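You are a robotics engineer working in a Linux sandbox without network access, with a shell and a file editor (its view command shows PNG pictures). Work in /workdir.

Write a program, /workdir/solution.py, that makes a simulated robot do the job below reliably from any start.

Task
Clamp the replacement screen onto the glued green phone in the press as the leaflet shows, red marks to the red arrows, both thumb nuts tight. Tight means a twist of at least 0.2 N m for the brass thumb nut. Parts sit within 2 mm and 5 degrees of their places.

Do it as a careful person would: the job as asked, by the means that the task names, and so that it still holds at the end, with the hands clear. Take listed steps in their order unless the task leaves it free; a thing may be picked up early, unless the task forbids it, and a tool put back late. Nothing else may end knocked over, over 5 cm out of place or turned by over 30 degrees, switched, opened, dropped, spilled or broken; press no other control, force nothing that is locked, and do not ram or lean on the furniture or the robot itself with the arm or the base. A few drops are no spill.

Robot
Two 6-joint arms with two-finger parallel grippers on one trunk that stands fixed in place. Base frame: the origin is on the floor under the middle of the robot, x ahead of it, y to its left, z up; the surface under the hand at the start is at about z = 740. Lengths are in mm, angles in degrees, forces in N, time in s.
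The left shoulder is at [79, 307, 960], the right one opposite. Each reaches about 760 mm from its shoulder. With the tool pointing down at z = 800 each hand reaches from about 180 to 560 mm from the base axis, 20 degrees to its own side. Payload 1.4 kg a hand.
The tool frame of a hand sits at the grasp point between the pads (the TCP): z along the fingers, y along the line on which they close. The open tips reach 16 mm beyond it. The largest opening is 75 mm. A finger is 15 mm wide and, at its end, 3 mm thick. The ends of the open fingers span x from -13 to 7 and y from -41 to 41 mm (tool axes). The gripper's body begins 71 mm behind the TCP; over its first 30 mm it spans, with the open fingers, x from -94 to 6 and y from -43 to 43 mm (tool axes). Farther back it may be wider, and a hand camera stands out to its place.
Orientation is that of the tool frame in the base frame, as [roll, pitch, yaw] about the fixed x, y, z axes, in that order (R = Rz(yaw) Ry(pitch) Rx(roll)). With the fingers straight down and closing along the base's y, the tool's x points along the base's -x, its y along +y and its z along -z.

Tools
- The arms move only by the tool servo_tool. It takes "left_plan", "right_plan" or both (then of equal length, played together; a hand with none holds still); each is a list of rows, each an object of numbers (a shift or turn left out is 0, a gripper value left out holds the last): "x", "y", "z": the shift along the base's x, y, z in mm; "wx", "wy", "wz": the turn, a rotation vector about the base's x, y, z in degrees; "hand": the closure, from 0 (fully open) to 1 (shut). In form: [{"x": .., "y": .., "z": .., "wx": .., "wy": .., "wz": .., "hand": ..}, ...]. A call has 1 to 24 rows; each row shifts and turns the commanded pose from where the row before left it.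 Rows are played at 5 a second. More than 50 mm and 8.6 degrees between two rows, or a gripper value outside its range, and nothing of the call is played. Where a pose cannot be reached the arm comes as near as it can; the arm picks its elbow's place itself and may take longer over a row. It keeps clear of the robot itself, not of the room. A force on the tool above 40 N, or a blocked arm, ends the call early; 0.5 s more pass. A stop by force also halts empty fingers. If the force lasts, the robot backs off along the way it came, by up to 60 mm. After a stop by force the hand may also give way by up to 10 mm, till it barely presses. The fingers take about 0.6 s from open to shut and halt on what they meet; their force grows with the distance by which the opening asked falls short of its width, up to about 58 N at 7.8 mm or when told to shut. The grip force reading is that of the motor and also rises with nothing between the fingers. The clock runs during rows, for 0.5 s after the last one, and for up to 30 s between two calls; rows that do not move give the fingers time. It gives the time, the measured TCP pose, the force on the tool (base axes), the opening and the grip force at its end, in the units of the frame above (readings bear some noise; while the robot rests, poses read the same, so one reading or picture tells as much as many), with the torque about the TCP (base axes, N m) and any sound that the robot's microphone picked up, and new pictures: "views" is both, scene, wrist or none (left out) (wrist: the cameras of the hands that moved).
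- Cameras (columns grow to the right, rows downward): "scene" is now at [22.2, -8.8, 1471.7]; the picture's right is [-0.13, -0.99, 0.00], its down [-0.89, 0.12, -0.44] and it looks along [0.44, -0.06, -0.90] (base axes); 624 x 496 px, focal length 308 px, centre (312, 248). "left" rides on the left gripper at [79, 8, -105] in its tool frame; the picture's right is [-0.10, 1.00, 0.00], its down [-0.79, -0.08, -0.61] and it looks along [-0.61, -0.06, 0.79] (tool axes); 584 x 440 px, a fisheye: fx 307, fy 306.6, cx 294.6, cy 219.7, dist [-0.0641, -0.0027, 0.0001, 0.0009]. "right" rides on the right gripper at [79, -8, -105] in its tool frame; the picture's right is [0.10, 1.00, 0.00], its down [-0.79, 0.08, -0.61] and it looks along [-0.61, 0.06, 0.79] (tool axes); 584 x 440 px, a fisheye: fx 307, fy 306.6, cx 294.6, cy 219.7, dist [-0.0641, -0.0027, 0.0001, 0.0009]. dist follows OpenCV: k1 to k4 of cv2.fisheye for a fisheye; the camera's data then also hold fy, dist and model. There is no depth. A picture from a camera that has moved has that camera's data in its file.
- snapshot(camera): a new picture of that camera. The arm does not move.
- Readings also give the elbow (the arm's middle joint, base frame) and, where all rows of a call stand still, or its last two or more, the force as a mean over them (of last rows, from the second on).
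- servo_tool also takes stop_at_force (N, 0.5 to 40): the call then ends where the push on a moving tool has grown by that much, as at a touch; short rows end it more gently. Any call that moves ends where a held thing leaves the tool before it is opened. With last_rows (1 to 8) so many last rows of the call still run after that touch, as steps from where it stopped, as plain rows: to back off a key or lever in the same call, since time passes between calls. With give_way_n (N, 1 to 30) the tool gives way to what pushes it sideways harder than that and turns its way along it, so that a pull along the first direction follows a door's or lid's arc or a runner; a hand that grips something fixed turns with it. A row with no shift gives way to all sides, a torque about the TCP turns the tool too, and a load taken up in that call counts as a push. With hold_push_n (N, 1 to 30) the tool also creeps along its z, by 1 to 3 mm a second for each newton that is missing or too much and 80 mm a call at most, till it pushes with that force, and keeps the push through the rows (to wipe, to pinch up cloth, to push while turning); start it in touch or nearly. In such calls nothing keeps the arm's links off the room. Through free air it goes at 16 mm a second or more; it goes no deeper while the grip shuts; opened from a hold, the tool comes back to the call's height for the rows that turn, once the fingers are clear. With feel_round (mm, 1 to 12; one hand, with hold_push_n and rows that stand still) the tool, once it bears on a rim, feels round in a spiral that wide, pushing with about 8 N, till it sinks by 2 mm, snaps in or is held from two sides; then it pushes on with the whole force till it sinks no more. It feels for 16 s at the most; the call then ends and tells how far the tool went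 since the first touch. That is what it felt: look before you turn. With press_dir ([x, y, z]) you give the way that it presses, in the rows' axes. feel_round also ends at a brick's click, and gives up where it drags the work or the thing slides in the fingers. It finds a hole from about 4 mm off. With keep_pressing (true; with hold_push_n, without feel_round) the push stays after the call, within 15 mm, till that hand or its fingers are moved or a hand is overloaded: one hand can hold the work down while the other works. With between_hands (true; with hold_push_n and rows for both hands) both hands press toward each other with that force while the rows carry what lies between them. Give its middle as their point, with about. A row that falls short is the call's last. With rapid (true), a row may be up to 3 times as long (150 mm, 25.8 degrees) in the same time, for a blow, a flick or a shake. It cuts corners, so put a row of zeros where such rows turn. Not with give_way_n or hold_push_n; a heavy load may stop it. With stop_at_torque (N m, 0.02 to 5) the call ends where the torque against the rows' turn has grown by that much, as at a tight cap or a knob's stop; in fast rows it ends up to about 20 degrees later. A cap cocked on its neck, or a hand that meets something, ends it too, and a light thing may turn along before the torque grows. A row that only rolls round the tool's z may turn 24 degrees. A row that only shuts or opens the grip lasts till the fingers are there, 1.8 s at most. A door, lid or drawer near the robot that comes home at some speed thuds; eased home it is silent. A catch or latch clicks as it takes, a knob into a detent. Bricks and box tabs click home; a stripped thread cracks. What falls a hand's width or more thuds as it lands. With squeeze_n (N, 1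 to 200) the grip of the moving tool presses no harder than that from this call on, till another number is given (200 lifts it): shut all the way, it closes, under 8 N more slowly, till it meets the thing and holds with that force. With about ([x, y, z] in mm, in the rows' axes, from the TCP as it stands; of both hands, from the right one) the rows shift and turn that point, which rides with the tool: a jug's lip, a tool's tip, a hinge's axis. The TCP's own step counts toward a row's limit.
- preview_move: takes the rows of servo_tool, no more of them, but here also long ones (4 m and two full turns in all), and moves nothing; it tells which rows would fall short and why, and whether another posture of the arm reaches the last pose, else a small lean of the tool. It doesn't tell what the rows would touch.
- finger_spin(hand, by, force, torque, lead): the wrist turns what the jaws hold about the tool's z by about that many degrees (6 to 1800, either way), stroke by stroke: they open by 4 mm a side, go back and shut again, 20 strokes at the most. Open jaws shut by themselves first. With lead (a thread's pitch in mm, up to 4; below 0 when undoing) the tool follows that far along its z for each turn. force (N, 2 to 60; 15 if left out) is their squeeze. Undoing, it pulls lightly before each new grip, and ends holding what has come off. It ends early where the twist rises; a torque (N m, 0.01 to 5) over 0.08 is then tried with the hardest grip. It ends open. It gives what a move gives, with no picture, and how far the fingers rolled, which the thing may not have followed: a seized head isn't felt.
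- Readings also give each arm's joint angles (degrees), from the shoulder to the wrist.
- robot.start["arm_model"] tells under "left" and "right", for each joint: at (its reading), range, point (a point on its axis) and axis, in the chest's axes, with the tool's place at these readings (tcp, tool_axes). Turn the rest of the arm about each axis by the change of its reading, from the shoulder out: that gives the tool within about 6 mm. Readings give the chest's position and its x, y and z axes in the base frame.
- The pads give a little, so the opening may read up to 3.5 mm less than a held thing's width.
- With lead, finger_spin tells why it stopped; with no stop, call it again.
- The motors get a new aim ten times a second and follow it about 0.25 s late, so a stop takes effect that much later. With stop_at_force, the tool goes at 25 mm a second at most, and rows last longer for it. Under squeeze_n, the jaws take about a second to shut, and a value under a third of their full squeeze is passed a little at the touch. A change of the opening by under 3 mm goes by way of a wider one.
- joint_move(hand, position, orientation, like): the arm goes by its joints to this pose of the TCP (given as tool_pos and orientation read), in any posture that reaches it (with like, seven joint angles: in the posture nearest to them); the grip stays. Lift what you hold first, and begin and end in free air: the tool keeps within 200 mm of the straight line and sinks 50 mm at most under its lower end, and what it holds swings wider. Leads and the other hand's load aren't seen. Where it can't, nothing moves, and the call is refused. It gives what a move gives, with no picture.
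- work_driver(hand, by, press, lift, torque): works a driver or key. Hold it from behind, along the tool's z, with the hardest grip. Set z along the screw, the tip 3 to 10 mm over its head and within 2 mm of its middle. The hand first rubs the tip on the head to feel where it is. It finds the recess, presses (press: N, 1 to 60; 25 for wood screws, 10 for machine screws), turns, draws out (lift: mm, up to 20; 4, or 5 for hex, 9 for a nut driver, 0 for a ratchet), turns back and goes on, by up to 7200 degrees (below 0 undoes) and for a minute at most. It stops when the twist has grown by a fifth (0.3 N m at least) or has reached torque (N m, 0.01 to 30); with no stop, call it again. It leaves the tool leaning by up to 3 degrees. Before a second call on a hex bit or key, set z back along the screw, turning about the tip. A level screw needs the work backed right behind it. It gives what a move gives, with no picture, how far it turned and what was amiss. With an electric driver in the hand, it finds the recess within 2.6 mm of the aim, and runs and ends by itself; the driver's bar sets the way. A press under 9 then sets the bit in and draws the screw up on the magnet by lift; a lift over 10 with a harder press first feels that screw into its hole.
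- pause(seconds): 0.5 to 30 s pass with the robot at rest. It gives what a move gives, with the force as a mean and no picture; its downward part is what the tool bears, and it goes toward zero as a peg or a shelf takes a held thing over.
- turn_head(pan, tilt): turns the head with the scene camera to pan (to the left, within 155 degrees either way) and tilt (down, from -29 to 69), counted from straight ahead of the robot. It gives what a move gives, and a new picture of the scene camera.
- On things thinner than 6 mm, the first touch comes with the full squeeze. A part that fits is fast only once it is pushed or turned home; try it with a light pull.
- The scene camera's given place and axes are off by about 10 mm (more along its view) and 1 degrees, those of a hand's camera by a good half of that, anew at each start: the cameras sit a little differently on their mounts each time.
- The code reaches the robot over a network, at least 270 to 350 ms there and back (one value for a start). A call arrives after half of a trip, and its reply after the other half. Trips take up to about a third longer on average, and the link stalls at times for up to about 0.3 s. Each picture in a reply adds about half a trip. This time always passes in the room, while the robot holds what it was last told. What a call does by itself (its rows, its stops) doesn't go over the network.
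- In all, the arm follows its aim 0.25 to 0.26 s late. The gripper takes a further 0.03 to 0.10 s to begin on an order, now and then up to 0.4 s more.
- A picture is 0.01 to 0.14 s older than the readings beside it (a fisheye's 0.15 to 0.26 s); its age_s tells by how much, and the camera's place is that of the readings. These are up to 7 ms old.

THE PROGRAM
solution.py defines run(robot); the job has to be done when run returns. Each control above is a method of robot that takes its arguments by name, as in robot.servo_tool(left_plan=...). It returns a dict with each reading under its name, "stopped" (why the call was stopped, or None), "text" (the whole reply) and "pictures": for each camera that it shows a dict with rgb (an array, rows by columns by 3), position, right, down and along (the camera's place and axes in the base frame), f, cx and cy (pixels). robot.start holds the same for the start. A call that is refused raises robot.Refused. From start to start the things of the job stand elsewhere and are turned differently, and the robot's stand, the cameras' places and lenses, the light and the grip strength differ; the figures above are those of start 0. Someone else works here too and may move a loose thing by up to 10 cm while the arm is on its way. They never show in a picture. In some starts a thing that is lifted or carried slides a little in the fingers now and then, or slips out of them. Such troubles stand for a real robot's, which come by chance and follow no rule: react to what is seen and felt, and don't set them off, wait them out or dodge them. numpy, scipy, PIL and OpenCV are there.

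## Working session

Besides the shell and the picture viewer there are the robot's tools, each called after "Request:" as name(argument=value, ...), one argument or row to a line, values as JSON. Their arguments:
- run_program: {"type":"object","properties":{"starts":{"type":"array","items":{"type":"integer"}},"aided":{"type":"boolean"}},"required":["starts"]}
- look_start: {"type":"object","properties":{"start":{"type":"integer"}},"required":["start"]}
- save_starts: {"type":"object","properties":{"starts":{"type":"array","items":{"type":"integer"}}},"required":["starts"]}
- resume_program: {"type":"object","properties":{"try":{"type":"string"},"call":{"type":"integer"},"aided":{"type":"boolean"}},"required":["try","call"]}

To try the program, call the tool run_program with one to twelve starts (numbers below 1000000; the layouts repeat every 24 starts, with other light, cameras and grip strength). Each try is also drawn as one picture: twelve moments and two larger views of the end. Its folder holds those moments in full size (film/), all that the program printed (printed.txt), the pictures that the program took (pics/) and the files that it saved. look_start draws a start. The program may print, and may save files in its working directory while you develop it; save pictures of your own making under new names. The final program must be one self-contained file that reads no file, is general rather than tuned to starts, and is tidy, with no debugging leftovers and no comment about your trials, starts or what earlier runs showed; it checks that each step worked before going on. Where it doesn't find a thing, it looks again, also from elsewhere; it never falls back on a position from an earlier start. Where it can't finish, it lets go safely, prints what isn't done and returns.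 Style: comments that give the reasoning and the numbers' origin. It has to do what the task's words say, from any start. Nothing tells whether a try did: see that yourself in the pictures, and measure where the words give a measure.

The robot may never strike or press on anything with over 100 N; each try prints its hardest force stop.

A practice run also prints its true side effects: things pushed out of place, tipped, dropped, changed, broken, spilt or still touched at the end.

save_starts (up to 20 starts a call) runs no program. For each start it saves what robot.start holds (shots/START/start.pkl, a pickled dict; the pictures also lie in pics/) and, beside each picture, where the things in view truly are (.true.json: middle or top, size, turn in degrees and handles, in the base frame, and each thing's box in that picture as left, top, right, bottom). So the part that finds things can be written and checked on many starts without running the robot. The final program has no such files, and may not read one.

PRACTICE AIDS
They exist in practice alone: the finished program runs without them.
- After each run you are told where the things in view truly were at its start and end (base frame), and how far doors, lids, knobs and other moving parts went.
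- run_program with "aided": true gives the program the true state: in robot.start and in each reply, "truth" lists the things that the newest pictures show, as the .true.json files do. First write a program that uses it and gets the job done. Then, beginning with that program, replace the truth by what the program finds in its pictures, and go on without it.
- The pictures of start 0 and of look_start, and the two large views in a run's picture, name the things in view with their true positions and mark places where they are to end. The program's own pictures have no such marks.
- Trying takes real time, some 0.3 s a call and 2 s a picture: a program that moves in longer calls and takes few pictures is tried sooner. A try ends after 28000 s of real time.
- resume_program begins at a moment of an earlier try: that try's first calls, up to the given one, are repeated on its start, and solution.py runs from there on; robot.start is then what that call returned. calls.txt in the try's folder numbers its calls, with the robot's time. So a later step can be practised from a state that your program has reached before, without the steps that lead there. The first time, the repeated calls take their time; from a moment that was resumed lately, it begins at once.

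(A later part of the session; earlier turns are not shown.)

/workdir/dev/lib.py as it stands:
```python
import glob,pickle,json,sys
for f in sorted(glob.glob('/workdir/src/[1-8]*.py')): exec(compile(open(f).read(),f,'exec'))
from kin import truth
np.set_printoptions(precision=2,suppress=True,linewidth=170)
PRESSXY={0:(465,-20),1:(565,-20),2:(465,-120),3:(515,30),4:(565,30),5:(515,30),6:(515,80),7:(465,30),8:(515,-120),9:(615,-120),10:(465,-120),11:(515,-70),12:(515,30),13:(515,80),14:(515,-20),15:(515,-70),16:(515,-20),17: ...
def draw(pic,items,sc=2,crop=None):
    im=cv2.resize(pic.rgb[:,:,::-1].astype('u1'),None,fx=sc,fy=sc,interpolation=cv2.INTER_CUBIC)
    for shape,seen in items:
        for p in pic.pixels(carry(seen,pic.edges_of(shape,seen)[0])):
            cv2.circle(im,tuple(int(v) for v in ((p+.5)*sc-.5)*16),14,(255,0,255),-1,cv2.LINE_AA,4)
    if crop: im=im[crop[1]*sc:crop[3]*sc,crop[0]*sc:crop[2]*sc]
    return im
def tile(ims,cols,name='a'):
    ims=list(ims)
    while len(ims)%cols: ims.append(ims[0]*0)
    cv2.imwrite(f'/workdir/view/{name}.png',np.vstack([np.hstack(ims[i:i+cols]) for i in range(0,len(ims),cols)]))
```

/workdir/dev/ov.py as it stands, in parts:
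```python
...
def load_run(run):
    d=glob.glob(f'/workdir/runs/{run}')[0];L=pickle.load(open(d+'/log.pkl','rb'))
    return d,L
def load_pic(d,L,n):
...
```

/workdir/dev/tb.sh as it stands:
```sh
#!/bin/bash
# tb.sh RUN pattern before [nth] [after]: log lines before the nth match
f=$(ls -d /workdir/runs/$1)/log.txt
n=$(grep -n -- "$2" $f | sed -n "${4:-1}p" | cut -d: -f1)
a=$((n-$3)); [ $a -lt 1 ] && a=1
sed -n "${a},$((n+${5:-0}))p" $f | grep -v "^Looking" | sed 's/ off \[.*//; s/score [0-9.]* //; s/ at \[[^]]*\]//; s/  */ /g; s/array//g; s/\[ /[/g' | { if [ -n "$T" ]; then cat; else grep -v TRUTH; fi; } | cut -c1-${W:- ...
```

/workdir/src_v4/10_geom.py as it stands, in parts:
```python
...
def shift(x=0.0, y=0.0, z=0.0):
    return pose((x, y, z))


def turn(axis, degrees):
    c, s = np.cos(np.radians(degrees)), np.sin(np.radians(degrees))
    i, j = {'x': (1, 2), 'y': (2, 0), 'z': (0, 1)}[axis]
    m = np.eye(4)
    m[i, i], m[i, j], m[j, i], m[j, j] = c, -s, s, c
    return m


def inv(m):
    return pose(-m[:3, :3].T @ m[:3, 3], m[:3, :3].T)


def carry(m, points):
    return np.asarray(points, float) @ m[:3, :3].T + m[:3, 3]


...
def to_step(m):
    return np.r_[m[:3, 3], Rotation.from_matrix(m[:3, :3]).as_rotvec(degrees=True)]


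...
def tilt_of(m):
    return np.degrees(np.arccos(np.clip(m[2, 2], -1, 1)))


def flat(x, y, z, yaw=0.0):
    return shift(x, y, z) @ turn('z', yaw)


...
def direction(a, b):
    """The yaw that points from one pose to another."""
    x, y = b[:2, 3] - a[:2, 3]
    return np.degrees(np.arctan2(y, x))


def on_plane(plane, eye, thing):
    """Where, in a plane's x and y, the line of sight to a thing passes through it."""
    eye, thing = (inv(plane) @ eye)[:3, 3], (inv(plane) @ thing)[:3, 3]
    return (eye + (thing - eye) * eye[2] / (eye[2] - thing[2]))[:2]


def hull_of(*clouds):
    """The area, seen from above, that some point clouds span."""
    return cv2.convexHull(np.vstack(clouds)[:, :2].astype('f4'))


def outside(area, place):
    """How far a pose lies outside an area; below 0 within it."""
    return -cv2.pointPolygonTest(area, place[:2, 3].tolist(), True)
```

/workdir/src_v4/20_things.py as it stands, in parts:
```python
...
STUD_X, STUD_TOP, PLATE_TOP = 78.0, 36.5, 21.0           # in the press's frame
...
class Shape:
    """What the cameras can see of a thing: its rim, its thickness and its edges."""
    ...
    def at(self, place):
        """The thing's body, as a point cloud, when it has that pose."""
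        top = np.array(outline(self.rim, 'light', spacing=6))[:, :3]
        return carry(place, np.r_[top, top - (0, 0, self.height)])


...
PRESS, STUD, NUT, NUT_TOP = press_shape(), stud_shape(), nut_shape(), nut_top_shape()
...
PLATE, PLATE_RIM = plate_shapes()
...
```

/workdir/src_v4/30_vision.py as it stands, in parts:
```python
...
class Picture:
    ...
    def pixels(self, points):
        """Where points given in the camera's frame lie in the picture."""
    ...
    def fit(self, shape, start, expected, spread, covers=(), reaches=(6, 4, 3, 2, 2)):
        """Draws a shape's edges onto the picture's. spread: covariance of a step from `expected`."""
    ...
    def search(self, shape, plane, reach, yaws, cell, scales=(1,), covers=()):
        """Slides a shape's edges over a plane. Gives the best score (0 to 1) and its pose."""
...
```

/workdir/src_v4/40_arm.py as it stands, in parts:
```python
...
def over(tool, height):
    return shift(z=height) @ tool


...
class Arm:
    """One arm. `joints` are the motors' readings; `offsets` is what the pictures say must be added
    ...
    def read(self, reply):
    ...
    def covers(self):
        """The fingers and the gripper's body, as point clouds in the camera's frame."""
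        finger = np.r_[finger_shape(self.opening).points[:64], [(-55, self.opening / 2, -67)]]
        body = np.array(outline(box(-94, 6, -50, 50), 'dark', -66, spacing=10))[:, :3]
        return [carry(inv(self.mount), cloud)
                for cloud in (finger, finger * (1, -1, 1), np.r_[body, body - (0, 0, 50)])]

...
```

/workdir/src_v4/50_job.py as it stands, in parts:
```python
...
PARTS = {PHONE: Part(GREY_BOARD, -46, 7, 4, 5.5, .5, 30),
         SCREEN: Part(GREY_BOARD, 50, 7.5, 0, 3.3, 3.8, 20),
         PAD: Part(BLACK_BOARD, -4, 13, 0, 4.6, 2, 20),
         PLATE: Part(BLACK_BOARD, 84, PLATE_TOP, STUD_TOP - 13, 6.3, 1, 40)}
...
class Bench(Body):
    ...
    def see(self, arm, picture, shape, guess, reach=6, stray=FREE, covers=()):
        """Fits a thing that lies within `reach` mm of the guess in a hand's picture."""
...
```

```bash
cd /workdir && cat > dev/a26.py <<'EOF'
import pickle,numpy as np
np.set_printoptions(precision=2,suppress=True,linewidth=170)
for S in range(7):
    E=[];E0=[]
    for s in (5,11,8):
        D=pickle.load(open(f'/workdir/runs/037_start{s}/D.pkl','rb'))
        for a in (0,1):
            e=np.array([(d[2][a]-d[1][a][1]-d[1][a][0]) for d in D if d[0]==S]);sg=np.array([np.sign(d[1][a][0]) for d in D if d[0]==S])
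            E+=list(e*sg);E0.append(e.mean(0))
    E=np.array(E)[:,[0,3,4,5]]
    print(S,'over',E.mean(0),'sd',E.std(0),'rms',np.sqrt((E**2).mean(0)),'bias sd',np.std(E0,0)[[0,3,4,5]],np.mean(E0,0)[[0,3,4,5]])
EOF
python dev/a26.py
```

```text
0 over [ 0.02 -0.05 -0.02  0.03] sd [0.09 0.17 0.1  0.14] rms [0.09 0.17 0.1  0.14] bias sd [0.04 0.06 0.03 0.06] [0.02 0.05 0.02 0.03]
1 over [-0.05 -0.09 -0.02  0.03] sd [0.1  0.2  0.12 0.17] rms [0.11 0.21 0.13 0.18] bias sd [0.05 0.09 0.06 0.09] [0.01 0.06 0.01 0.02]
2 over [-0.09 -0.07 -0.04 -0.01] sd [0.13 0.23 0.13 0.16] rms [0.16 0.24 0.13 0.16] bias sd [0.04 0.11 0.04 0.07] [ 0.02  0.08 -0.    0.01]
3 over [-0.03 -0.2  -0.18 -0.06] sd [0.12 0.24 0.16 0.15] rms [0.13 0.31 0.24 0.16] bias sd [0.06 0.09 0.08 0.07] [0.03 0.02 0.05 0.02]
4 over [-0.    0.02  0.01  0.09] sd [0.09 0.17 0.13 0.12] rms [0.09 0.17 0.13 0.15] bias sd [0.04 0.06 0.05 0.06] [ 0.    0.05  0.02 -0.02]
5 over [-0.03 -0.03 -0.02 -0.  ] sd [0.07 0.19 0.1  0.15] rms [0.08 0.19 0.1  0.15] bias sd [0.04 0.11 0.05 0.08] [ 0.    0.07  0.   -0.02]
6 over [-0.05 -0.02  0.    0.04] sd [0.07 0.17 0.11 0.13] rms [0.09 0.18 0.11 0.13] bias sd [0.04 0.09 0.05 0.07] [ 0.01  0.06 -0.    0.  ]
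```

```bash
cd /workdir && for s in 0 1 2 3 4 5 6 8 9 10 11 12; do grep -h "^misfit\|^lowered" runs/035_start$s/log.txt | grep -B1 "^lowered" | grep -v "^--" | sed 's/\] [0-9].*/]/; s/  */ /g; s/\[ /[/' | paste - - | sed "s/^/$s /"; done; for s in 0 2 4 10 11; do echo "$s: $(grep -h '^hop\|== put_nut' runs/035_start$s/log.txt | awk '{if($1=="hop") printf "%.1f ", $2; else printf "| "}')"; done
```

```text
0 misfit [-0.32 -0.28 7.43 0.08 0.14 -0.07]	lowered [0.02 0.04 1.95 0.48 -0.94 0.11]
0 misfit [0.29 -0.27 6.01 0.27 -0.09 -0.26]	lowered [0.45 -0.02 1.97 0.04 -1.2 0.25]
0 misfit [-0.31 0.45 5.53 0.54 0.47 -0.22]	lowered [-0.1 -0.2 0.71 -0. 0.11 0.14]
0 misfit [0.35 -0.07 25.5 -0.17 0.09 -0.25]	lowered [1.01 -0.92 13.13 0.18 -0.09 -0.05]
1 misfit [0.35 -0.6 6.96 0.26 -0.34 -0.04]	lowered [-0.31 -0.15 1.06 -0.12 0.09 -0.1 ]
2 misfit [0.08 0.09 7.39 0.73 -0.1 -0.02]	lowered [-0.32 -0.09 2.04 0.47 0.32 -0.46]
2 misfit [-0.61 -0.28 4.9 0.07 0.25 0.14]	lowered [-0.4 -0.08 0.52 0.09 -0.11 0.02]
2 misfit [-0.05 -0.26 25.98 -0.51 0.5 0.1 ]	lowered [0.39 -0.23 15.32 -0.01 -0.13 -0. ]
3 misfit [-0.07 0.16 7.33 -0.12 0.18 0.03]	lowered [-0.56 -0.33 0.75 -0.08 -0.06 -0.09]
4 misfit [0.17 -0.28 5.93 0.25 0.29 -0.08]	lowered [-0.45 -0.55 1.33 0.14 0.07 -0.06]
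4 misfit [0.39 -0.37 24.06 0.48 0.25 0.21]	lowered [-0.3 1.03 13.76 -0.09 0.55 -0.06]
5 misfit [0.08 -0.23 5.81 0.58 -0.1 0.1 ]	lowered [0.61 0.12 3.82 0.42 -0.09 -0.09]
5 misfit [-0.48 -0.19 5.25 0.49 -0.22 -0.24]	lowered [1.16 1.45 3.84 0.29 -0.17 0.19]
5 misfit [0.12 -0.53 6.95 0.06 -0.01 -0.08]	lowered [1.45 0.96 3.77 0.57 -0.56 0.1 ]
5 misfit [0.3 -0.58 5.46 0.29 -0.34 -0.05]	lowered [1.46 1.09 3.74 0.5 -0.57 0.17]
5 misfit [-0.02 -0.01 5.36 0.55 -0.37 0.08]	lowered [0.23 -0.03 2. 0.47 -1.15 0.45]
5 misfit [-0.15 -0.27 4.85 0.17 -0.28 -0.06]	lowered [0.15 -0.36 1.83 0.33 -1.1 0.09]
5 misfit [0.01 0.27 7.87 0.31 0.11 0.01]	lowered [-0.6 -0.49 0.58 0.06 -0.11 -0.11]
6 misfit [0.34 -0.19 7.26 0.41 -0.11 0.01]	lowered [0.63 0.55 2.99 0.17 -0.31 0.18]
6 misfit [0.11 0. 6.65 -0.32 -0.02 -0.1 ]	lowered [-0.58 -0.35 0.68 -0.04 -0.02 0.1 ]
8 misfit [0.46 0.06 6.43 0.16 -0.19 -0.14]	lowered [0.05 -0.07 0.73 -0.12 0.01 0.01]
9 misfit [-0.68 -0.07 2.5 0.22 0.19 -0.09]	lowered [0.13 0.2 0.64 0.05 0.09 0. ]
10 misfit [0.39 -0.22 5.41 -0.07 -0.12 -0. ]	lowered [0.71 0.46 3.17 -0.03 -0.2 0.02]
10 misfit [-0.34 -0.24 7.66 0.27 0.62 0.01]	lowered [-0.08 -0.5 0.69 0.06 -0.07 -0.11]
10 misfit [-0.53 -0.16 27.32 0. -0.08 0.23]	lowered [0.78 -0.04 11.56 0.43 -0.48 0.24]
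11 misfit [-0.51 -0.18 6.93 -0.41 0.4 0.07]	lowered [-0.47 0.21 0.89 -0.3 -0.01 0.01]
11 misfit [0.03 0.31 24.81 -0.81 0.05 0.01]	lowered [-0.11 -0.75 18.74 0.36 -0.11 -0.3 ]
12 misfit [-0.14 -0.22 4.32 -0.18 0.24 -0.24]	lowered [0. -0.08 1.89 0.2 -0.97 0.24]
12 misfit [-0.66 0.02 5.1 0.11 0.02 0.01]	lowered [-0.2 0.02 1.14 -0.1 -0.18 0.12]
12 misfit [-0.28 -0.35 26.46 0.15 0.32 -0.03]	lowered [-2.74 1.78 23.07 0.32 0.15 0.13]
0: | 9.0 | -0.6 -0.3 -0.5 7.9 
2: | | 10.0 | 2.6 -2.6 -2.3 -2.2 5.8 -2.8 -2.5 5.7 5.5 5.2 5.4 5.5 | 2.4 2.5 2.7 -2.3 -2.5 5.8 -2.4 5.8 -2.7 -2.7 -2.6 5.6 | -1.8 6.1 
4: | 2.1 2.2 2.3 1.6 2.3 2.2 10.3 | 8.6 
10: | 11.8 4.1 3.8 3.6 3.7 3.7 3.8 11.6 3.9 3.8 3.6 11.8 | 4.2 4.2 3.9 4.5 4.0 4.4 4.1 2.8 4.0 4.2 3.9 4.2 | 3.9 4.3 3.8 3.9 3.0 3.7 4.0 3.7 3.9 3.7 11.7 | | 
11: | 2.0 1.9 8.9 | -0.6 0.1 -0.3 8.3 
```

```bash
cd /workdir && cat > dev/a28.py <<'EOF'
import sys,re;sys.path.insert(0,'dev')
from ov import *
import lib
def loaded(stack,eye,rim):
    def shadow(p): return (p-eye[:3,3])[:,:2]*eye[2,3]/(eye[2,3]-p[:,2:])
    S=np.c_[PRESS.points,PRESS.along,PRESS.mix,PRESS.wall]
    for shape,seat in stack.items():
        area=hull_of(shadow(shape.at(seat)))
        S=S[[outside(area,shift(*s))>1.2 for s in shadow(S[:,:3])]]
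    if rim: S=np.r_[S,np.c_[carry(stack[PLATE],PLATE_RIM.points),PLATE_RIM.along,PLATE_RIM.mix,PLATE_RIM.wall]]
    return Shape('press',PRESS.rim,15,S)
S0=pickle.load(open('shots/0/start.pkl','rb'))
class J(Job):
    def __init__(s): pass
    def note(s,arm,picture,shape,guess,fit,sc): s.fit=fit
j=J();ims=[]
for s in (0,2,4,10,11):
    d,L=load_run(f'035_start{s}');lines=open(d+'/log.txt').read().split('\n')
    r=[np.array(re.findall(r'-?\d+\.\d*',l),float) for l in lines if l.startswith('RESULT plate')][-1]
    stack={k:shift(z=PARTS[k].top) for k in PARTS};stack[PLATE]=flat(r[0],r[1],21,r[5])
    last=None
    for i,l in enumerate(lines):
        if l.startswith('hop') and float(l.split()[1])>5:
            n=int(re.search(r'#(\d+)',lines[i-1]).group(1));e0,e1=[e for e in L if e['n']==n][:2]
            arm=Arm(e0['arm'],S0);arm.mount=e0['mount'];arm.opening=e0['opening'];arm.anchor=e1['camera']@inv(arm.camera)
            p=load_pic(d,L,n);guess=over(e1['guess'],-21);nut=e1['camera']@e0['seen'];out=[]
            for rim in (0,1):
                sh=loaded(stack,inv(guess)@arm.camera,rim)
                try: j.see(arm,p,sh,guess,6,covers=[NUT.at(nut)])
                except Trouble: pass
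                f=j.fit;P=arm.camera@f.seen
                xy=on_plane(P@shift(z=STUD_TOP+6),arm.camera,nut);xy[0]-=78*np.sign(xy[0])
                b=direction(inv(P)@arm.camera,inv(P)@nut);rt=turn('z',-b)[:2,:2]@xy
                out+=['%.2f %3d'%(f.share,f.hits),to_step(inv(guess)@P)[2:5],'rad,tan',rt]
                if rim==0 and (last is None or n-last>60): ims.append(draw(p,[(sh,f.seen),(NUT_TOP,e0['seen'])],1));last=n
            print(s,n,l.split()[1][:4],'tilt %d'%(180-tilt_of(arm.tool)),*out)
tile(ims[:9],3)
EOF
python dev/a28.py
```

```text
0 214 9.02 tilt 0 0.83  78 [-2.41  0.29  0.33] rad,tan [ 1.56 -1.29] 0.55  94 [ 0.17  0.96 -0.29] rad,tan [ 3.27 -1.91]
0 249 7.87 tilt 18 0.84  45 [-1.45  1.89  0.85] rad,tan [-0.2  -0.72] 0.82 104 [-1.01  0.22  0.48] rad,tan [-0.59 -0.01]
2 198 10.0 tilt 0 0.80  81 [-1.01 -0.85  0.13] rad,tan [-0.83  0.52] 0.71 146 [-0.43 -1.25  0.  ] rad,tan [-2.08  1.05]
2 241 5.77 tilt 17 0.80  45 [-0.81  1.53  0.4 ] rad,tan [-0.58 -0.54] 0.33  52 [-2.74 -2.42  0.79] rad,tan [-1.5   0.89]
2 260 5.69 tilt 17 0.79  45 [-0.92  1.56  0.43] rad,tan [-0.35 -0.39] 0.31  49 [-2.5  -2.5   0.79] rad,tan [-1.5   1.07]
2 270 5.46 tilt 15 0.76  44 [-0.53  1.4   0.41] rad,tan [ 0.17 -0.63] 0.80 121 [-0.15 -0.59  0.14] rad,tan [-0.47  0.21]
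2 280 5.17 tilt 15 0.77  45 [-0.33  1.38  0.41] rad,tan [ 0.42 -0.51] 0.38  60 [-2.88 -2.3   1.28] rad,tan [-0.3   1.13]
2 290 5.42 tilt 15 0.74  43 [-0.49  1.    0.29] rad,tan [0.39 0.34] 0.32  51 [-2.95 -2.56  0.87] rad,tan [-0.38  1.42]
2 300 5.52 tilt 15 0.74  41 [ 4.15  2.37 -1.08] rad,tan [-2.07 -0.77] 0.83 124 [-0.3  -0.49  0.16] rad,tan [-0.35  0.89]
2 375 5.76 tilt 16 0.78  44 [-0.53  1.38  0.4 ] rad,tan [-0.58 -0.69] 0.25  42 [-5.87 -2.25  2.26] rad,tan [-0.97  0.02]
2 390 5.83 tilt 16 0.81  46 [-0.6   1.85  0.43] rad,tan [-0.41 -0.68] 0.81 120 [ 0.01 -0.31  0.04] rad,tan [-1.13  0.29]
2 417 5.60 tilt 16 0.81  46 [-0.61  1.67  0.44] rad,tan [-0.36 -0.85] 0.81 120 [ 0.14 -0.4   0.04] rad,tan [-1.1   0.09]
2 457 6.12 tilt 20 0.79  42 [-0.82  1.86  0.24] rad,tan [-0.34 -1.08] 0.82 121 [ 0.25 -0.26 -0.28] rad,tan [-1.1   0.01]
4 254 10.2 tilt 2 0.82  76 [-1.88  0.65  0.23] rad,tan [-0.16 -1.46] 0.75 138 [-1.4   0.3   0.11] rad,tan [-1.06 -1.14]
4 279 8.57 tilt 20 0.82  45 [-3.18  0.77  1.28] rad,tan [0.77 0.  ] 0.81 101 [ 0.06 -0.4   0.2 ] rad,tan [-1.13  0.49]
10 335 11.7 tilt 0 0.83  78 [-0.72 -0.63  0.51] rad,tan [-0.31  0.49] 0.77 147 [-1.07 -0.68  0.77] rad,tan [-0.68  0.69]
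10 393 11.6 tilt 0 0.82  78 [-0.68 -0.62  0.46] rad,tan [-0.43  0.21] 0.81 155 [-1.13 -0.61  0.73] rad,tan [-0.73  0.29]
10 422 11.7 tilt 0 0.84  81 [-0.97 -0.75  0.41] rad,tan [-0.56  0.17] 0.80 155 [-1.24 -0.77  0.62] rad,tan [-0.84  0.29]
10 653 11.6 tilt 1 0.83  75 [-0.42 -0.58  0.46] rad,tan [-0.49  0.14] 0.77 145 [-0.82 -0.57  0.72] rad,tan [-0.71  0.23]
11 243 8.89 tilt 0 0.69  74 [-1.21 -0.3   0.32] rad,tan [0.72 0.79] 0.70 147 [-0.45 -0.63  0.19] rad,tan [-0.8   1.36]
11 292 8.28 tilt 8 0.87  72 [-0.91  0.03  0.53] rad,tan [-0.06  0.4 ] 0.84 132 [-0.59 -0.61  0.62] rad,tan [-0.55  0.89]
```

View /workdir/view/a.png

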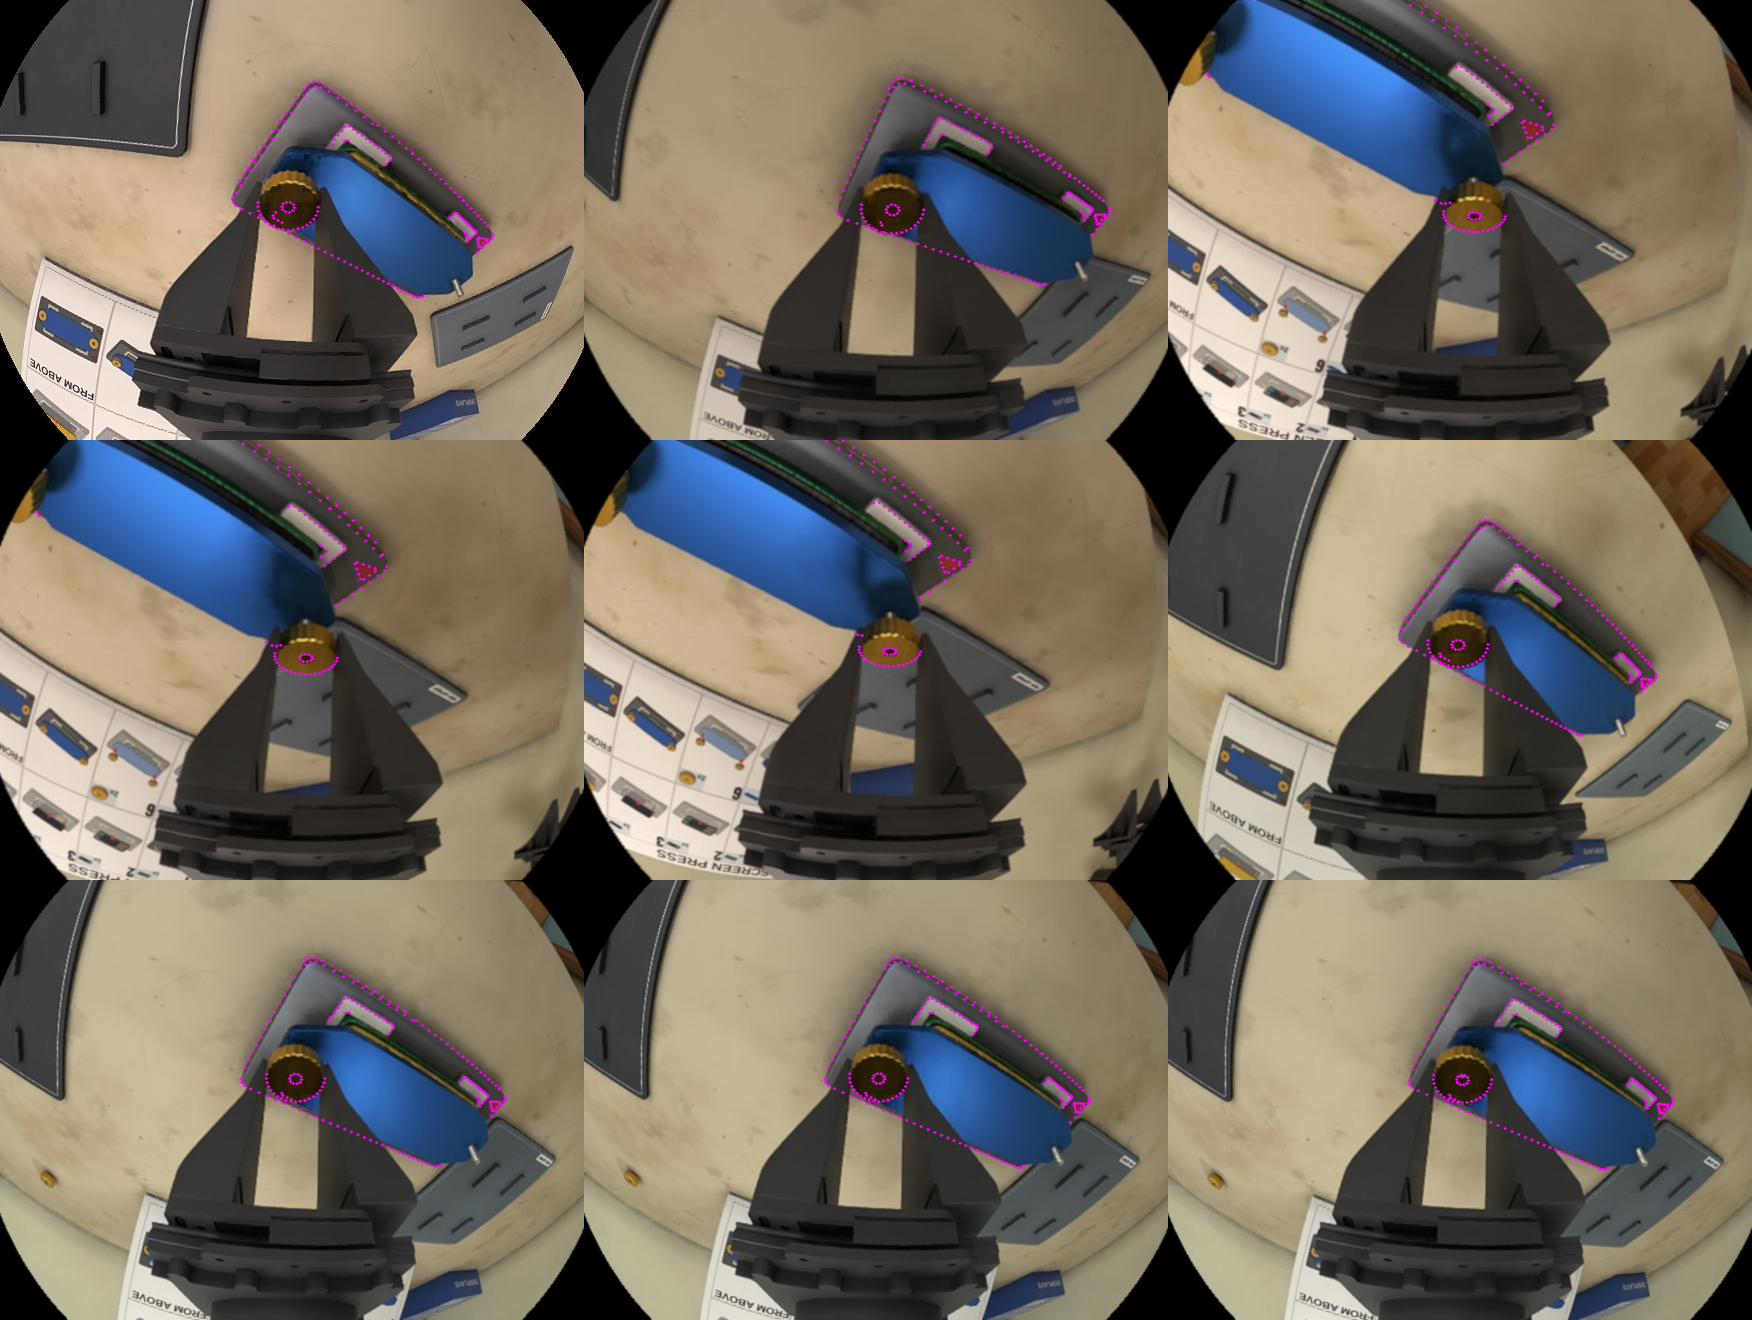

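```bash
cd /workdir && T=1 W=150 dev/tb.sh 035_start10 "TROUBLE" 8 2 0; T=1 W=210 dev/tb.sh 035_start10 "TROUBLE" 7 7 34 | grep -v "TRUTH \(survey\|free\|orient\|shelve\|put_\)" | sed 's/phone.*plate/plate/'; grep -h -A1 "== pick_part.*screen" runs/035_start*/log.txt >/dev/null; for s in 0 1 2 3 4 5 6 8 9 10 11 12; do grep -h -A7 "== pick_part.*screen" runs/035_start$s/log.txt | grep -A3 settle | grep "settle\|see#" | sed 's/ off \[.*//; s/score [0-9.]* //; s/ at \[[^]]*\]//; s/  */ /g' | paste - - | cut -c1-200; done; python dev/ov.py 035_start10 1 3 - 1 659 671 673 2>&1 | tail -1
```

```text
 TRUTH lay phone 405,-73,758 -89 t0; screen 531,149,754 -86 t0; pad 429,-425,756 -90 t0; plate 517,-425,757 -90 t0; nut 266,-356,747 10 t0; nut 755,-3
== lay ['screen'] call 82 t 172.1
== pick_part ['left', 'screen', 8] call 82 t 172.1
 see#84 l screen share 0.93 hits 152 vs guess [2.35 4.45 -2.13 -0.97 0.02 -1.16]
 see#86 l screen share 0.88 hits 139 vs guess [3.47 -1.3 0.89 -0.03 -0.03 -0.3 ]
 settle in 4 calls, to call 90 [0.99 1.05 0.56 -0.12 -0.33 0.4 ]
 TRUTH pick_part phone 405,-73,758 -89 t0; screen 531,149,754 -86 t0; pad 429,-425,756 -90 t0; plate 517,-425,757 -90 t0; nut 266,-356,747 10 t0; nut 
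 TRUTH lay phone 405,-73,758 -89 t0; screen 531,149,754 -86 t0; pad 429,-425,756 -90 t0; plate 517,-425,757 -90 t0; nut 266,-356,747 10 t0; nut 755,-3
TROUBLE call 91 the fingers shut to 0 mm, not on the screen | work lay pick_part grasp
== shelve_nut [[767.0, -345.0, 755.0]] call 655 t 1213.3
== pick_nut ['right', [767.0, -345.0, 755.0], 0] call 655 t 1213.3
 see#657 r nut share 0.87 hits 30 vs guess [-4.42 -13.82 -0.06 -0. 0.05 0. ]
 see#659 r nut share 0.00 hits 0 vs guess [0.8 -2.4 -0. 0. 0. 0. ]
 TRUTH pick_nut plate 404,-72,771 -89 t0; nut 405,-150,789 51 t0; nut 755,-369,747 40 t0; carton 810,-650,770 -87 t0; black 433,-425,
TROUBLE call 659 the nut is not where it was expected | work put_nut_on shelve_nut pick_nut see_nut see
== free_hands [] call 659 t 1220.8
 !call 660 servo_tool stopped in row 6 (right hand): the force on the tool passed its limit at 40 N (the readings are from after the stop); the commanded pose is now the measured one ['stops so far: 1, the hard
 !call 661 joint_move None ['stops so far: 1, the hardest at 40 N']
 !call 662 joint_move None ['stops so far: 1, the hardest at 40 N']
TROUBLE call 662 a move ended early (stopped in row 6 (right hand): the force on the tool passed its limit at 40 N (the readings are from after the stop); the commanded pose is now the measured one) | work free
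== free_hands [] call 662 t 1225.8
 !call 663 servo_tool None ['stops so far: 1, the hardest at 40 N']
== orient [] call 663 t 1231.2
== survey [] call 663 t 1231.2
 !call 664 turn_head None ['stops so far: 1, the hardest at 40 N']
 !call 665 servo_tool None ['stops so far: 1, the hardest at 40 N']
 see#666 l plate's rim share 0.74 hits 85 vs guess [2.96 -1.43 -0.19 -0.2 0.21 -1.52]
 see#667 r plate's rim share 0.60 hits 70 vs guess [0.64 -1.84 -0.2 -0.1 -0.32 0.06]
== put_nut_on ['left'] call 667 t 1238.6
== shelve_nut [[762.0, -344.0, 755.0]] call 667 t 1238.6
== pick_nut ['right', [762.0, -344.0, 755.0], 0] call 667 t 1238.6
 !call 668 servo_tool None ['stops so far: 1, the hardest at 40 N']
 see#669 r nut share 0.94 hits 33 vs guess [6.15 -14.55 -0.06 -0. 0.06 0. ]
 !call 670 servo_tool None ['stops so far: 1, the hardest at 40 N']
 see#671 r nut share 0.83 hits 30 vs guess [-5.87 -0.25 -0.06 -0.02 -0.01 0. ]
 !call 672 servo_tool None ['stops so far: 1, the hardest at 40 N']
 !call 673 servo_tool None ['stops so far: 1, the hardest at 40 N']
 !call 674 servo_tool None ['stops so far: 1, the hardest at 40 N']
 settle in 3 calls, to call 674 [-1.18 -0.45 0.24 -0.13 0.05 0.03]
 !call 675 servo_tool None ['stops so far: 1, the hardest at 40 N']
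 TRUTH pick_nut plate 404,-72,771 -89 t0; nut 405,-150,789 51 t0; nut 816,-370,747 -15 t0; carton 810,-650,770 -87 t0; black 433,-425
 settle in 2 calls, to call 70 [ 0.21 -0.61 -0.21 -0.05 -0.07 -0.07]	 see#73 l screen share 0.91 hits 119 vs guess [ 1.02 -0.05 0.48 -0.9 0.22 -0.16]
 settle in 7 calls, to call 79 [-1.3 0.21 -2.38 0.12 0.2 -0.06]	 see#82 l screen share 1.00 hits 136 vs guess [ 1.26 0.05 0.91 0.34 0.34 -0.19]
 settle in 4 calls, to call 95 [-0.14 -0. 0.1 0. 0.03 0.12]	 see#98 l screen share 1.00 hits 135 vs guess [ 0.13 -0.01 1.1 0.11 0.04 0.07]
 settle in 8 calls, to call 85 [-0.52 -0.45 7.72 0.35 0.15 -0.1 ]	 settle in 7 calls, to call 101 [-0.2 2.39 5.56 0.79 0.99 -0.13]
 settle in 7 calls, to call 117 [ 0.73 -1.22 8.29 0.04 0.53 -0.06]	
 settle in 5 calls, to call 93 [ 1.07 0.36 0.15 0.14 -0.44 -0.05]	 see#96 l screen share 1.00 hits 138 vs guess [-1.43 -0.03 -0.97 -0.22 0.38 0.11]
 settle in 4 calls, to call 175 [-1.75 -0.84 -0.44 -0.05 -0.06 -0.13]	 see#178 l screen share 0.99 hits 132 vs guess [ 1.08 0.11 0.3 -0.04 0.34 -0.49]
 settle in 2 calls, to call 268 [ 1.43 -1.84 0.11 -0.14 -0.8 -0.28]	 settle in 7 calls, to call 284 [-0.74 0.14 5.62 0.14 0.57 -0.19]
 settle in 7 calls, to call 309 [-0.39 0.23 5.44 -0.01 0.44 -0.1 ]	 settle in 7 calls, to call 335 [-0.99 0.5 5.26 0.42 1.1 -0.19]
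 settle in 1 calls, to call 89 [-0.54 0.29 0.11 0.11 0.11 0.02]	 see#92 l screen share 0.99 hits 139 vs guess [ 0.11 -0.02 0.15 -0.55 0.26 0.03]
 settle in 3 calls, to call 83 [-0.2 -0.68 0.55 -0.02 0.21 -0.16]	 settle in 6 calls, to call 111 [-1.12 0.63 0.41 -0.2 -0.2 -0.32]
 settle in 7 calls, to call 128 [-0.99 1.44 10.39 1.18 1.25 -0.14]	 see#131 l screen share 0.99 hits 148 vs guess [ 1.81 -0.01 -6.12 0.59 -5.14 0.08]
 settle in 8 calls, to call 123 [ 2.28 0.35 3.62 0.3 -0.82 0. ]	 settle in 4 calls, to call 138 [-0.88 -0.22 -0.47 0.35 0.14 0.15]
 see#141 l screen share 1.00 hits 136 vs guess [-0.11 0.15 -0.28 0.31 -0.04 -0.03]	 settle in 3 calls, to call 248 [0.03 0.5 0.02 0.19 0.23 0.05]
 settle in 4 calls, to call 90 [ 0.99 1.05 0.56 -0.12 -0.33 0.4 ]	 settle in 3 calls, to call 104 [ 1.52 0.34 0.61 -0.02 -0.38 0.09]
 see#107 l screen share 1.00 hits 136 vs guess [-0.44 -0.07 2.44 0.1 0.09 0.94]	
 settle in 7 calls, to call 161 [-1.22 0.3 -0.84 -0.05 0.94 -0. ]	 see#164 l screen share 1.00 hits 133 vs guess [-1.16 0.01 -0.2 -0.09 0.15 0.11]
 settle in 1 calls, to call 77 [-0.87 -0.08 -0.5 -0.12 0.31 0.21]	 see#80 l screen share 0.99 hits 138 vs guess [ 0.63 0.12 0.34 -0.14 0.06 0.11]
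ValueError: 673 is not in list
```

```bash
cd /workdir && python dev/ov.py 035_start10 1 2 - 1 657 659 669 671; python - <<'EOF'
import sys;sys.path.insert(0,'/workdir/dev')
from ov import *
d,L=load_run('035_start10')
for e in L:
    if e['n'] in (657,659,669,671,84,86): t=e['camera']@inv(e['mount']);print(e['n'],e['joints'],180-tilt_of(t),'cam',e['camera'][:3,3],'tcp',t[:3,3],to_step(e['camera']@e['seen']))
EOF
```

```text
84 [-17.8   61.71  42.51  72.01   7.1   68.3 ] 7.8669418254384595 cam [556.79 273.83 927.16] tcp [553.15 182.97 834.99] [539.76 166.55 752.87  -0.77   0.74 -86.16]
86 [-19.8   61.18  56.59  58.9    7.3   67.5 ] 7.955658484368541 cam [544.27 259.94 871.63] tcp [538.17 169.03 779.64] [540.18 162.7  755.29  -0.05  -0.01 -86.49]
657 [-7.05 70.9  37.53 19.09 -2.21 -0.8 ] 48.82827672744469 cam [ 613.07 -355.71  842.45] tcp [ 748.92 -360.86  830.69] [ 763.05 -359.09  754.94   -0.      0.05    3.99]
659 [-6.5  82.72 22.42 17.52 -0.8   0.5 ] 53.689850444907904 cam [ 641.94 -352.33  806.05] tcp [ 778.13 -360.76  805.85] [ 763.72 -361.53  755.     -0.     -0.     -3.19]
669 [-5.38 71.71 35.66 20.64 -1.4   0.6 ] 48.33951795464242 cam [ 616.94 -337.15  843.44] tcp [ 752.7  -341.84  830.6 ] [ 767.51 -358.3   754.94   -0.      0.06   -2.51]
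671 [-6.54 78.44 33.22 16.66 -1.29  0.4 ] 48.03621011409069 cam [ 620.44 -349.    794.69] tcp [ 756.01 -356.34  781.1 ] [ 761.63 -358.19  754.94   -0.02   -0.01   -3.62]
```

View /workdir/view/a.png

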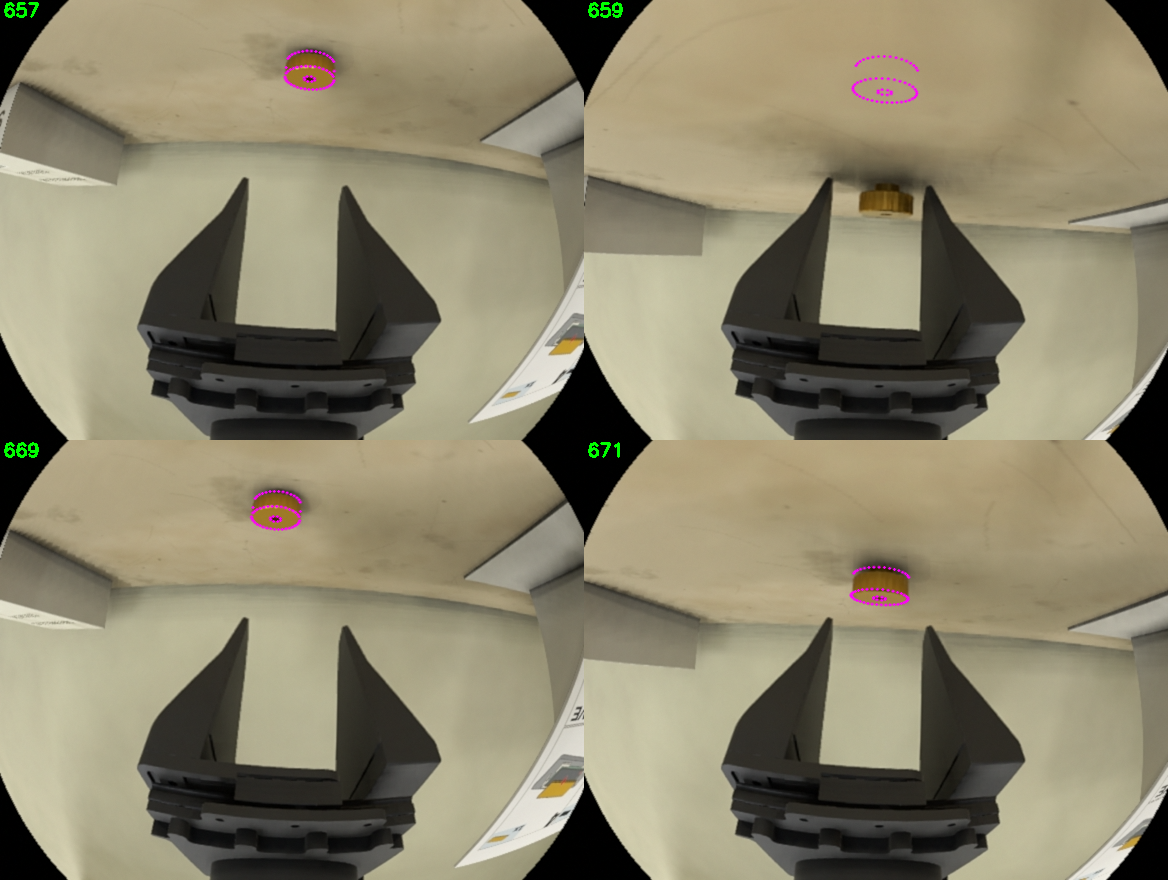

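```bash
cd /workdir && cat > dev/a29.py <<'EOF'
import sys,re;sys.path.insert(0,'dev')
from ov import *
S0=pickle.load(open('shots/0/start.pkl','rb'))
for s in (0,1,2,4,10,11):
    d,L=load_run(f'035_start{s}')
    for e in L:
        if e['shape']=='nut' and e['share']>.4:
            arm=Arm(e['arm'],S0);arm.mount=e['mount'];arm.opening=e['opening'];arm.anchor=e['camera']@inv(arm.camera)
            p=load_pic(d,L,e['n']);out=[]
            for z in (1.5,10):
                f=p.fit(NUT,e['seen'],e['seen'],np.diag(np.square([10,10,z,.4,.4,4])),arm.covers(),(5,4,3,2,2))
                out+=['%.2f'%f.share,to_step(inv(e['seen'])@f.seen)[:3]]
            print(s,e['n'],'tilt %2d'%(180-tilt_of(arm.tool)),'%.2f'%e['share'],*out,(e['camera']@e['seen'])[:2,3],(e['camera']@f.seen)[:2,3])
EOF
python dev/a29.py
```

```text
0 200 tilt  0 0.91 0.91 [-0.12  0.    0.23] 0.91 [-0.58  0.03  1.07] [367.11 -41.42] [366.76 -41.89]
0 202 tilt  0 0.66 0.78 [ 1.24  0.08 -1.54] 0.78 [ 2.89  0.19 -3.94] [363.82 -40.16] [365.77 -38.03]
0 218 tilt 17 0.92 0.92 [ 0.21 -0.02 -0.2 ] 0.92 [ 1.1  -0.11 -1.12] [ 417.38 -378.03] [ 418.47 -378.17]
0 220 tilt 17 0.83 0.92 [ 1.18 -0.02 -0.91] 0.92 [ 3.07  0.01 -2.45] [ 416.38 -376.2 ] [ 419.39 -376.81]
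1 140 tilt  0 1.00 1.00 [ 0.13 -0.   -0.25] 0.97 [ 0.82  0.01 -1.7 ] [ 405.11 -199.14] [ 405.85 -198.78]
1 142 tilt  0 0.61 0.62 [ 0.71  0.02 -1.02] 0.77 [ 5.13  0.12 -7.52] [ 403.65 -199.33] [ 408.26 -197.07]
1 154 tilt  0 1.00 1.00 [ 0.25 -0.01 -0.43] 1.00 [ 2.32 -0.1  -4.18] [ 393.09 -418.54] [ 395.16 -419.58]
1 156 tilt  0 0.66 0.69 [ 1.02  0.09 -1.45] 0.80 [ 4.31  0.14 -6.23] [ 392.02 -418.85] [ 396.28 -419.55]
2 10 tilt  0 0.92 0.92 [-0.4   0.01  0.74] 0.94 [-1.85  0.03  3.4 ] [395.88 -22.99] [394.74 -24.45]
2 12 tilt  0 0.78 0.78 [ 0.34  0.   -0.48] 0.77 [ 0.61 -0.01 -0.9 ] [397.11 -24.67] [397.49 -24.19]
2 164 tilt  0 0.87 0.86 [-0.18  0.02  0.35] 0.87 [-3.66  0.29  7.69] [ 326.38 -427.52] [ 322.92 -426.26]
2 166 tilt  0 0.85 0.92 [ 0.71  0.01 -0.87] 0.89 [ 2.59  0.03 -3.5 ] [ 325.31 -426.48] [ 327.8 -427.2]
2 187 tilt  0 0.82 0.82 [-0.08 -0.    0.12] 0.83 [-5.66 -0.4   9.07] [ 334.92 -422.31] [ 329.48 -420.72]
2 189 tilt  0 0.90 0.96 [ 0.6  -0.02 -0.68] 0.87 [ 2.38 -0.08 -3.16] [ 334.9  -422.95] [ 337.15 -423.7 ]
2 202 tilt 18 0.63 0.75 [ 1.16  0.1  -1.02] 1.00 [  9.62   0.49 -10.05] [ 606.87 -447.39] [ 616.42 -448.6 ]
2 204 tilt 17 0.62 0.80 [ 3.27  0.04 -2.46] 0.97 [ 8.11  0.14 -6.33] [ 608.79 -444.54] [ 616.81 -445.75]
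2 311 tilt 17 0.76 0.77 [ 1.16  0.06 -1.36] 1.00 [ 6.45  0.38 -7.87] [ 619.56 -443.92] [ 625.99 -444.44]
2 313 tilt 18 0.65 0.76 [ 3.3   0.02 -2.61] 0.97 [ 8.51  0.15 -7.  ] [ 619.19 -440.4 ] [ 627.63 -441.38]
2 428 tilt 21 0.63 0.72 [ 1.35  0.15 -1.18] 1.00 [ 9.19  0.33 -9.46] [ 623.87 -434.98] [ 632.72 -437.46]
2 430 tilt 20 0.61 0.78 [ 3.93  0.15 -2.78] 0.94 [ 9.09  0.1  -6.68] [ 622.78 -434.16] [ 631.79 -435.33]
4 10 tilt 14 0.94 0.94 [-0.4  -0.02  0.55] 0.94 [-2.05 -0.06  2.74] [451.61  83.79] [450.35  82.16]
4 12 tilt 18 0.92 0.92 [-0.46  0.01  0.41] 0.92 [-0.81  0.01  0.71] [455.89  82.16] [455.35  81.54]
4 186 tilt  2 0.94 0.94 [-0.06 -0.    0.09] 0.94 [-0.61  0.    1.  ] [ 383.82 -100.74] [ 383.27 -101.  ]
4 188 tilt  2 0.75 0.80 [ 1.47  0.15 -1.84] 0.80 [ 3.13  0.09 -4.15] [ 382.72 -100.96] [385.14 -98.98]
4 258 tilt 20 0.83 0.82 [-0.3  -0.    0.35] 0.82 [-1.23 -0.06  1.39] [ 394.78 -281.18] [ 393.56 -281.22]
4 260 tilt 20 0.83 0.83 [ 0.17  0.   -0.14] 0.83 [ 0.33  0.   -0.26] [ 394.   -280.56] [ 394.32 -280.51]
10 318 tilt  0 0.97 0.97 [ 0.01 -0.   -0.01] 0.97 [ 0.06  0.01 -0.13] [ 268.6  -339.55] [ 268.66 -339.56]
10 320 tilt  0 0.70 0.80 [ 0.89  0.   -1.17] 0.80 [ 2.31  0.07 -3.31] [ 268.05 -339.11] [ 270.33 -339.52]
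10 434 tilt  0 1.00 1.00 [-0.05 -0.    0.11] 1.00 [-0.26  0.    0.53] [ 267.29 -341.48] [ 267.06 -341.35]
10 436 tilt  0 0.70 0.77 [ 1.19  0.02 -1.63] 0.77 [ 2.43  0.03 -3.62] [ 266.17 -341.87] [ 268.53 -342.43]
10 546 tilt  0 0.91 0.91 [-0.32  0.01  0.68] 0.91 [-1.13  0.03  2.36] [ 274.36 -344.77] [ 273.22 -344.7 ]
10 548 tilt  0 0.79 0.83 [ 0.98  0.09 -1.47] 0.83 [ 2.    0.1  -3.16] [ 273.   -344.15] [ 274.96 -344.54]
10 657 tilt 48 0.87 1.00 [ 3.17 -0.29 -1.62] 1.00 [ 6.01 -0.57 -3.2 ] [ 763.05 -359.09] [ 769.08 -359.24]
10 669 tilt 48 0.94 1.00 [ 2.68 -0.31 -1.41] 0.97 [ 4.9  -0.51 -2.66] [ 767.51 -358.3 ] [ 772.38 -359.03]
10 671 tilt 48 0.83 0.88 [ 6.37  0.11 -1.61] 0.88 [ 8.66  0.11 -2.21] [ 761.63 -358.19] [ 770.28 -358.62]
11 216 tilt  0 0.89 0.89 [-0.39  0.03  0.73] 0.89 [-1.78 -0.    3.27] [ 360.83 -109.06] [ 359.2  -109.78]
11 218 tilt  0 0.62 0.70 [ 1.22  0.01 -1.52] 0.77 [ 3.42  0.02 -4.62] [ 359.01 -110.03] [ 361.7  -107.91]
11 247 tilt 39 0.85 0.96 [ 2.59 -0.06 -1.63] 0.97 [ 6.64 -0.11 -4.33] [ 714.45 -313.24] [ 721.04 -314.12]
11 249 tilt 38 0.81 0.92 [ 5.07  0.07 -1.97] 0.97 [ 7.41  0.05 -2.89] [ 712.28 -313.14] [ 719.69 -313.  ]
11 258 tilt  9 0.89 0.89 [-0.06 -0.    0.07] 0.89 [-0.46 -0.01  0.62] [ 365.04 -391.99] [ 364.62 -391.8 ]
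11 260 tilt  9 0.90 0.89 [ 0.87 -0.03 -0.88] 0.89 [ 1.89 -0.06 -2.  ] [ 364.34 -392.91] [ 366.16 -393.45]
```

```bash
cd /workdir && cat > dev/a30.py <<'EOF'
import sys,re;sys.path.insert(0,'dev')
from ov import *
ims=[]
for s,n in ((1,142),(1,156),(11,218),(10,320),(2,204),(4,260),(10,671),(0,202)):
    d,L=load_run(f'035_start{s}');e=[e for e in L if e['n']==n][0];p=load_pic(d,L,n)
    c=p.pixels(carry(e['seen'],(0,0,-4))).astype(int)
    ims.append(draw(p,[(NUT,e['seen'])],5,[c[0]-42,c[1]-42,c[0]+42,c[1]+42]))
tile(ims,4)
EOF
python dev/a30.py
```

```text
(no output)
```

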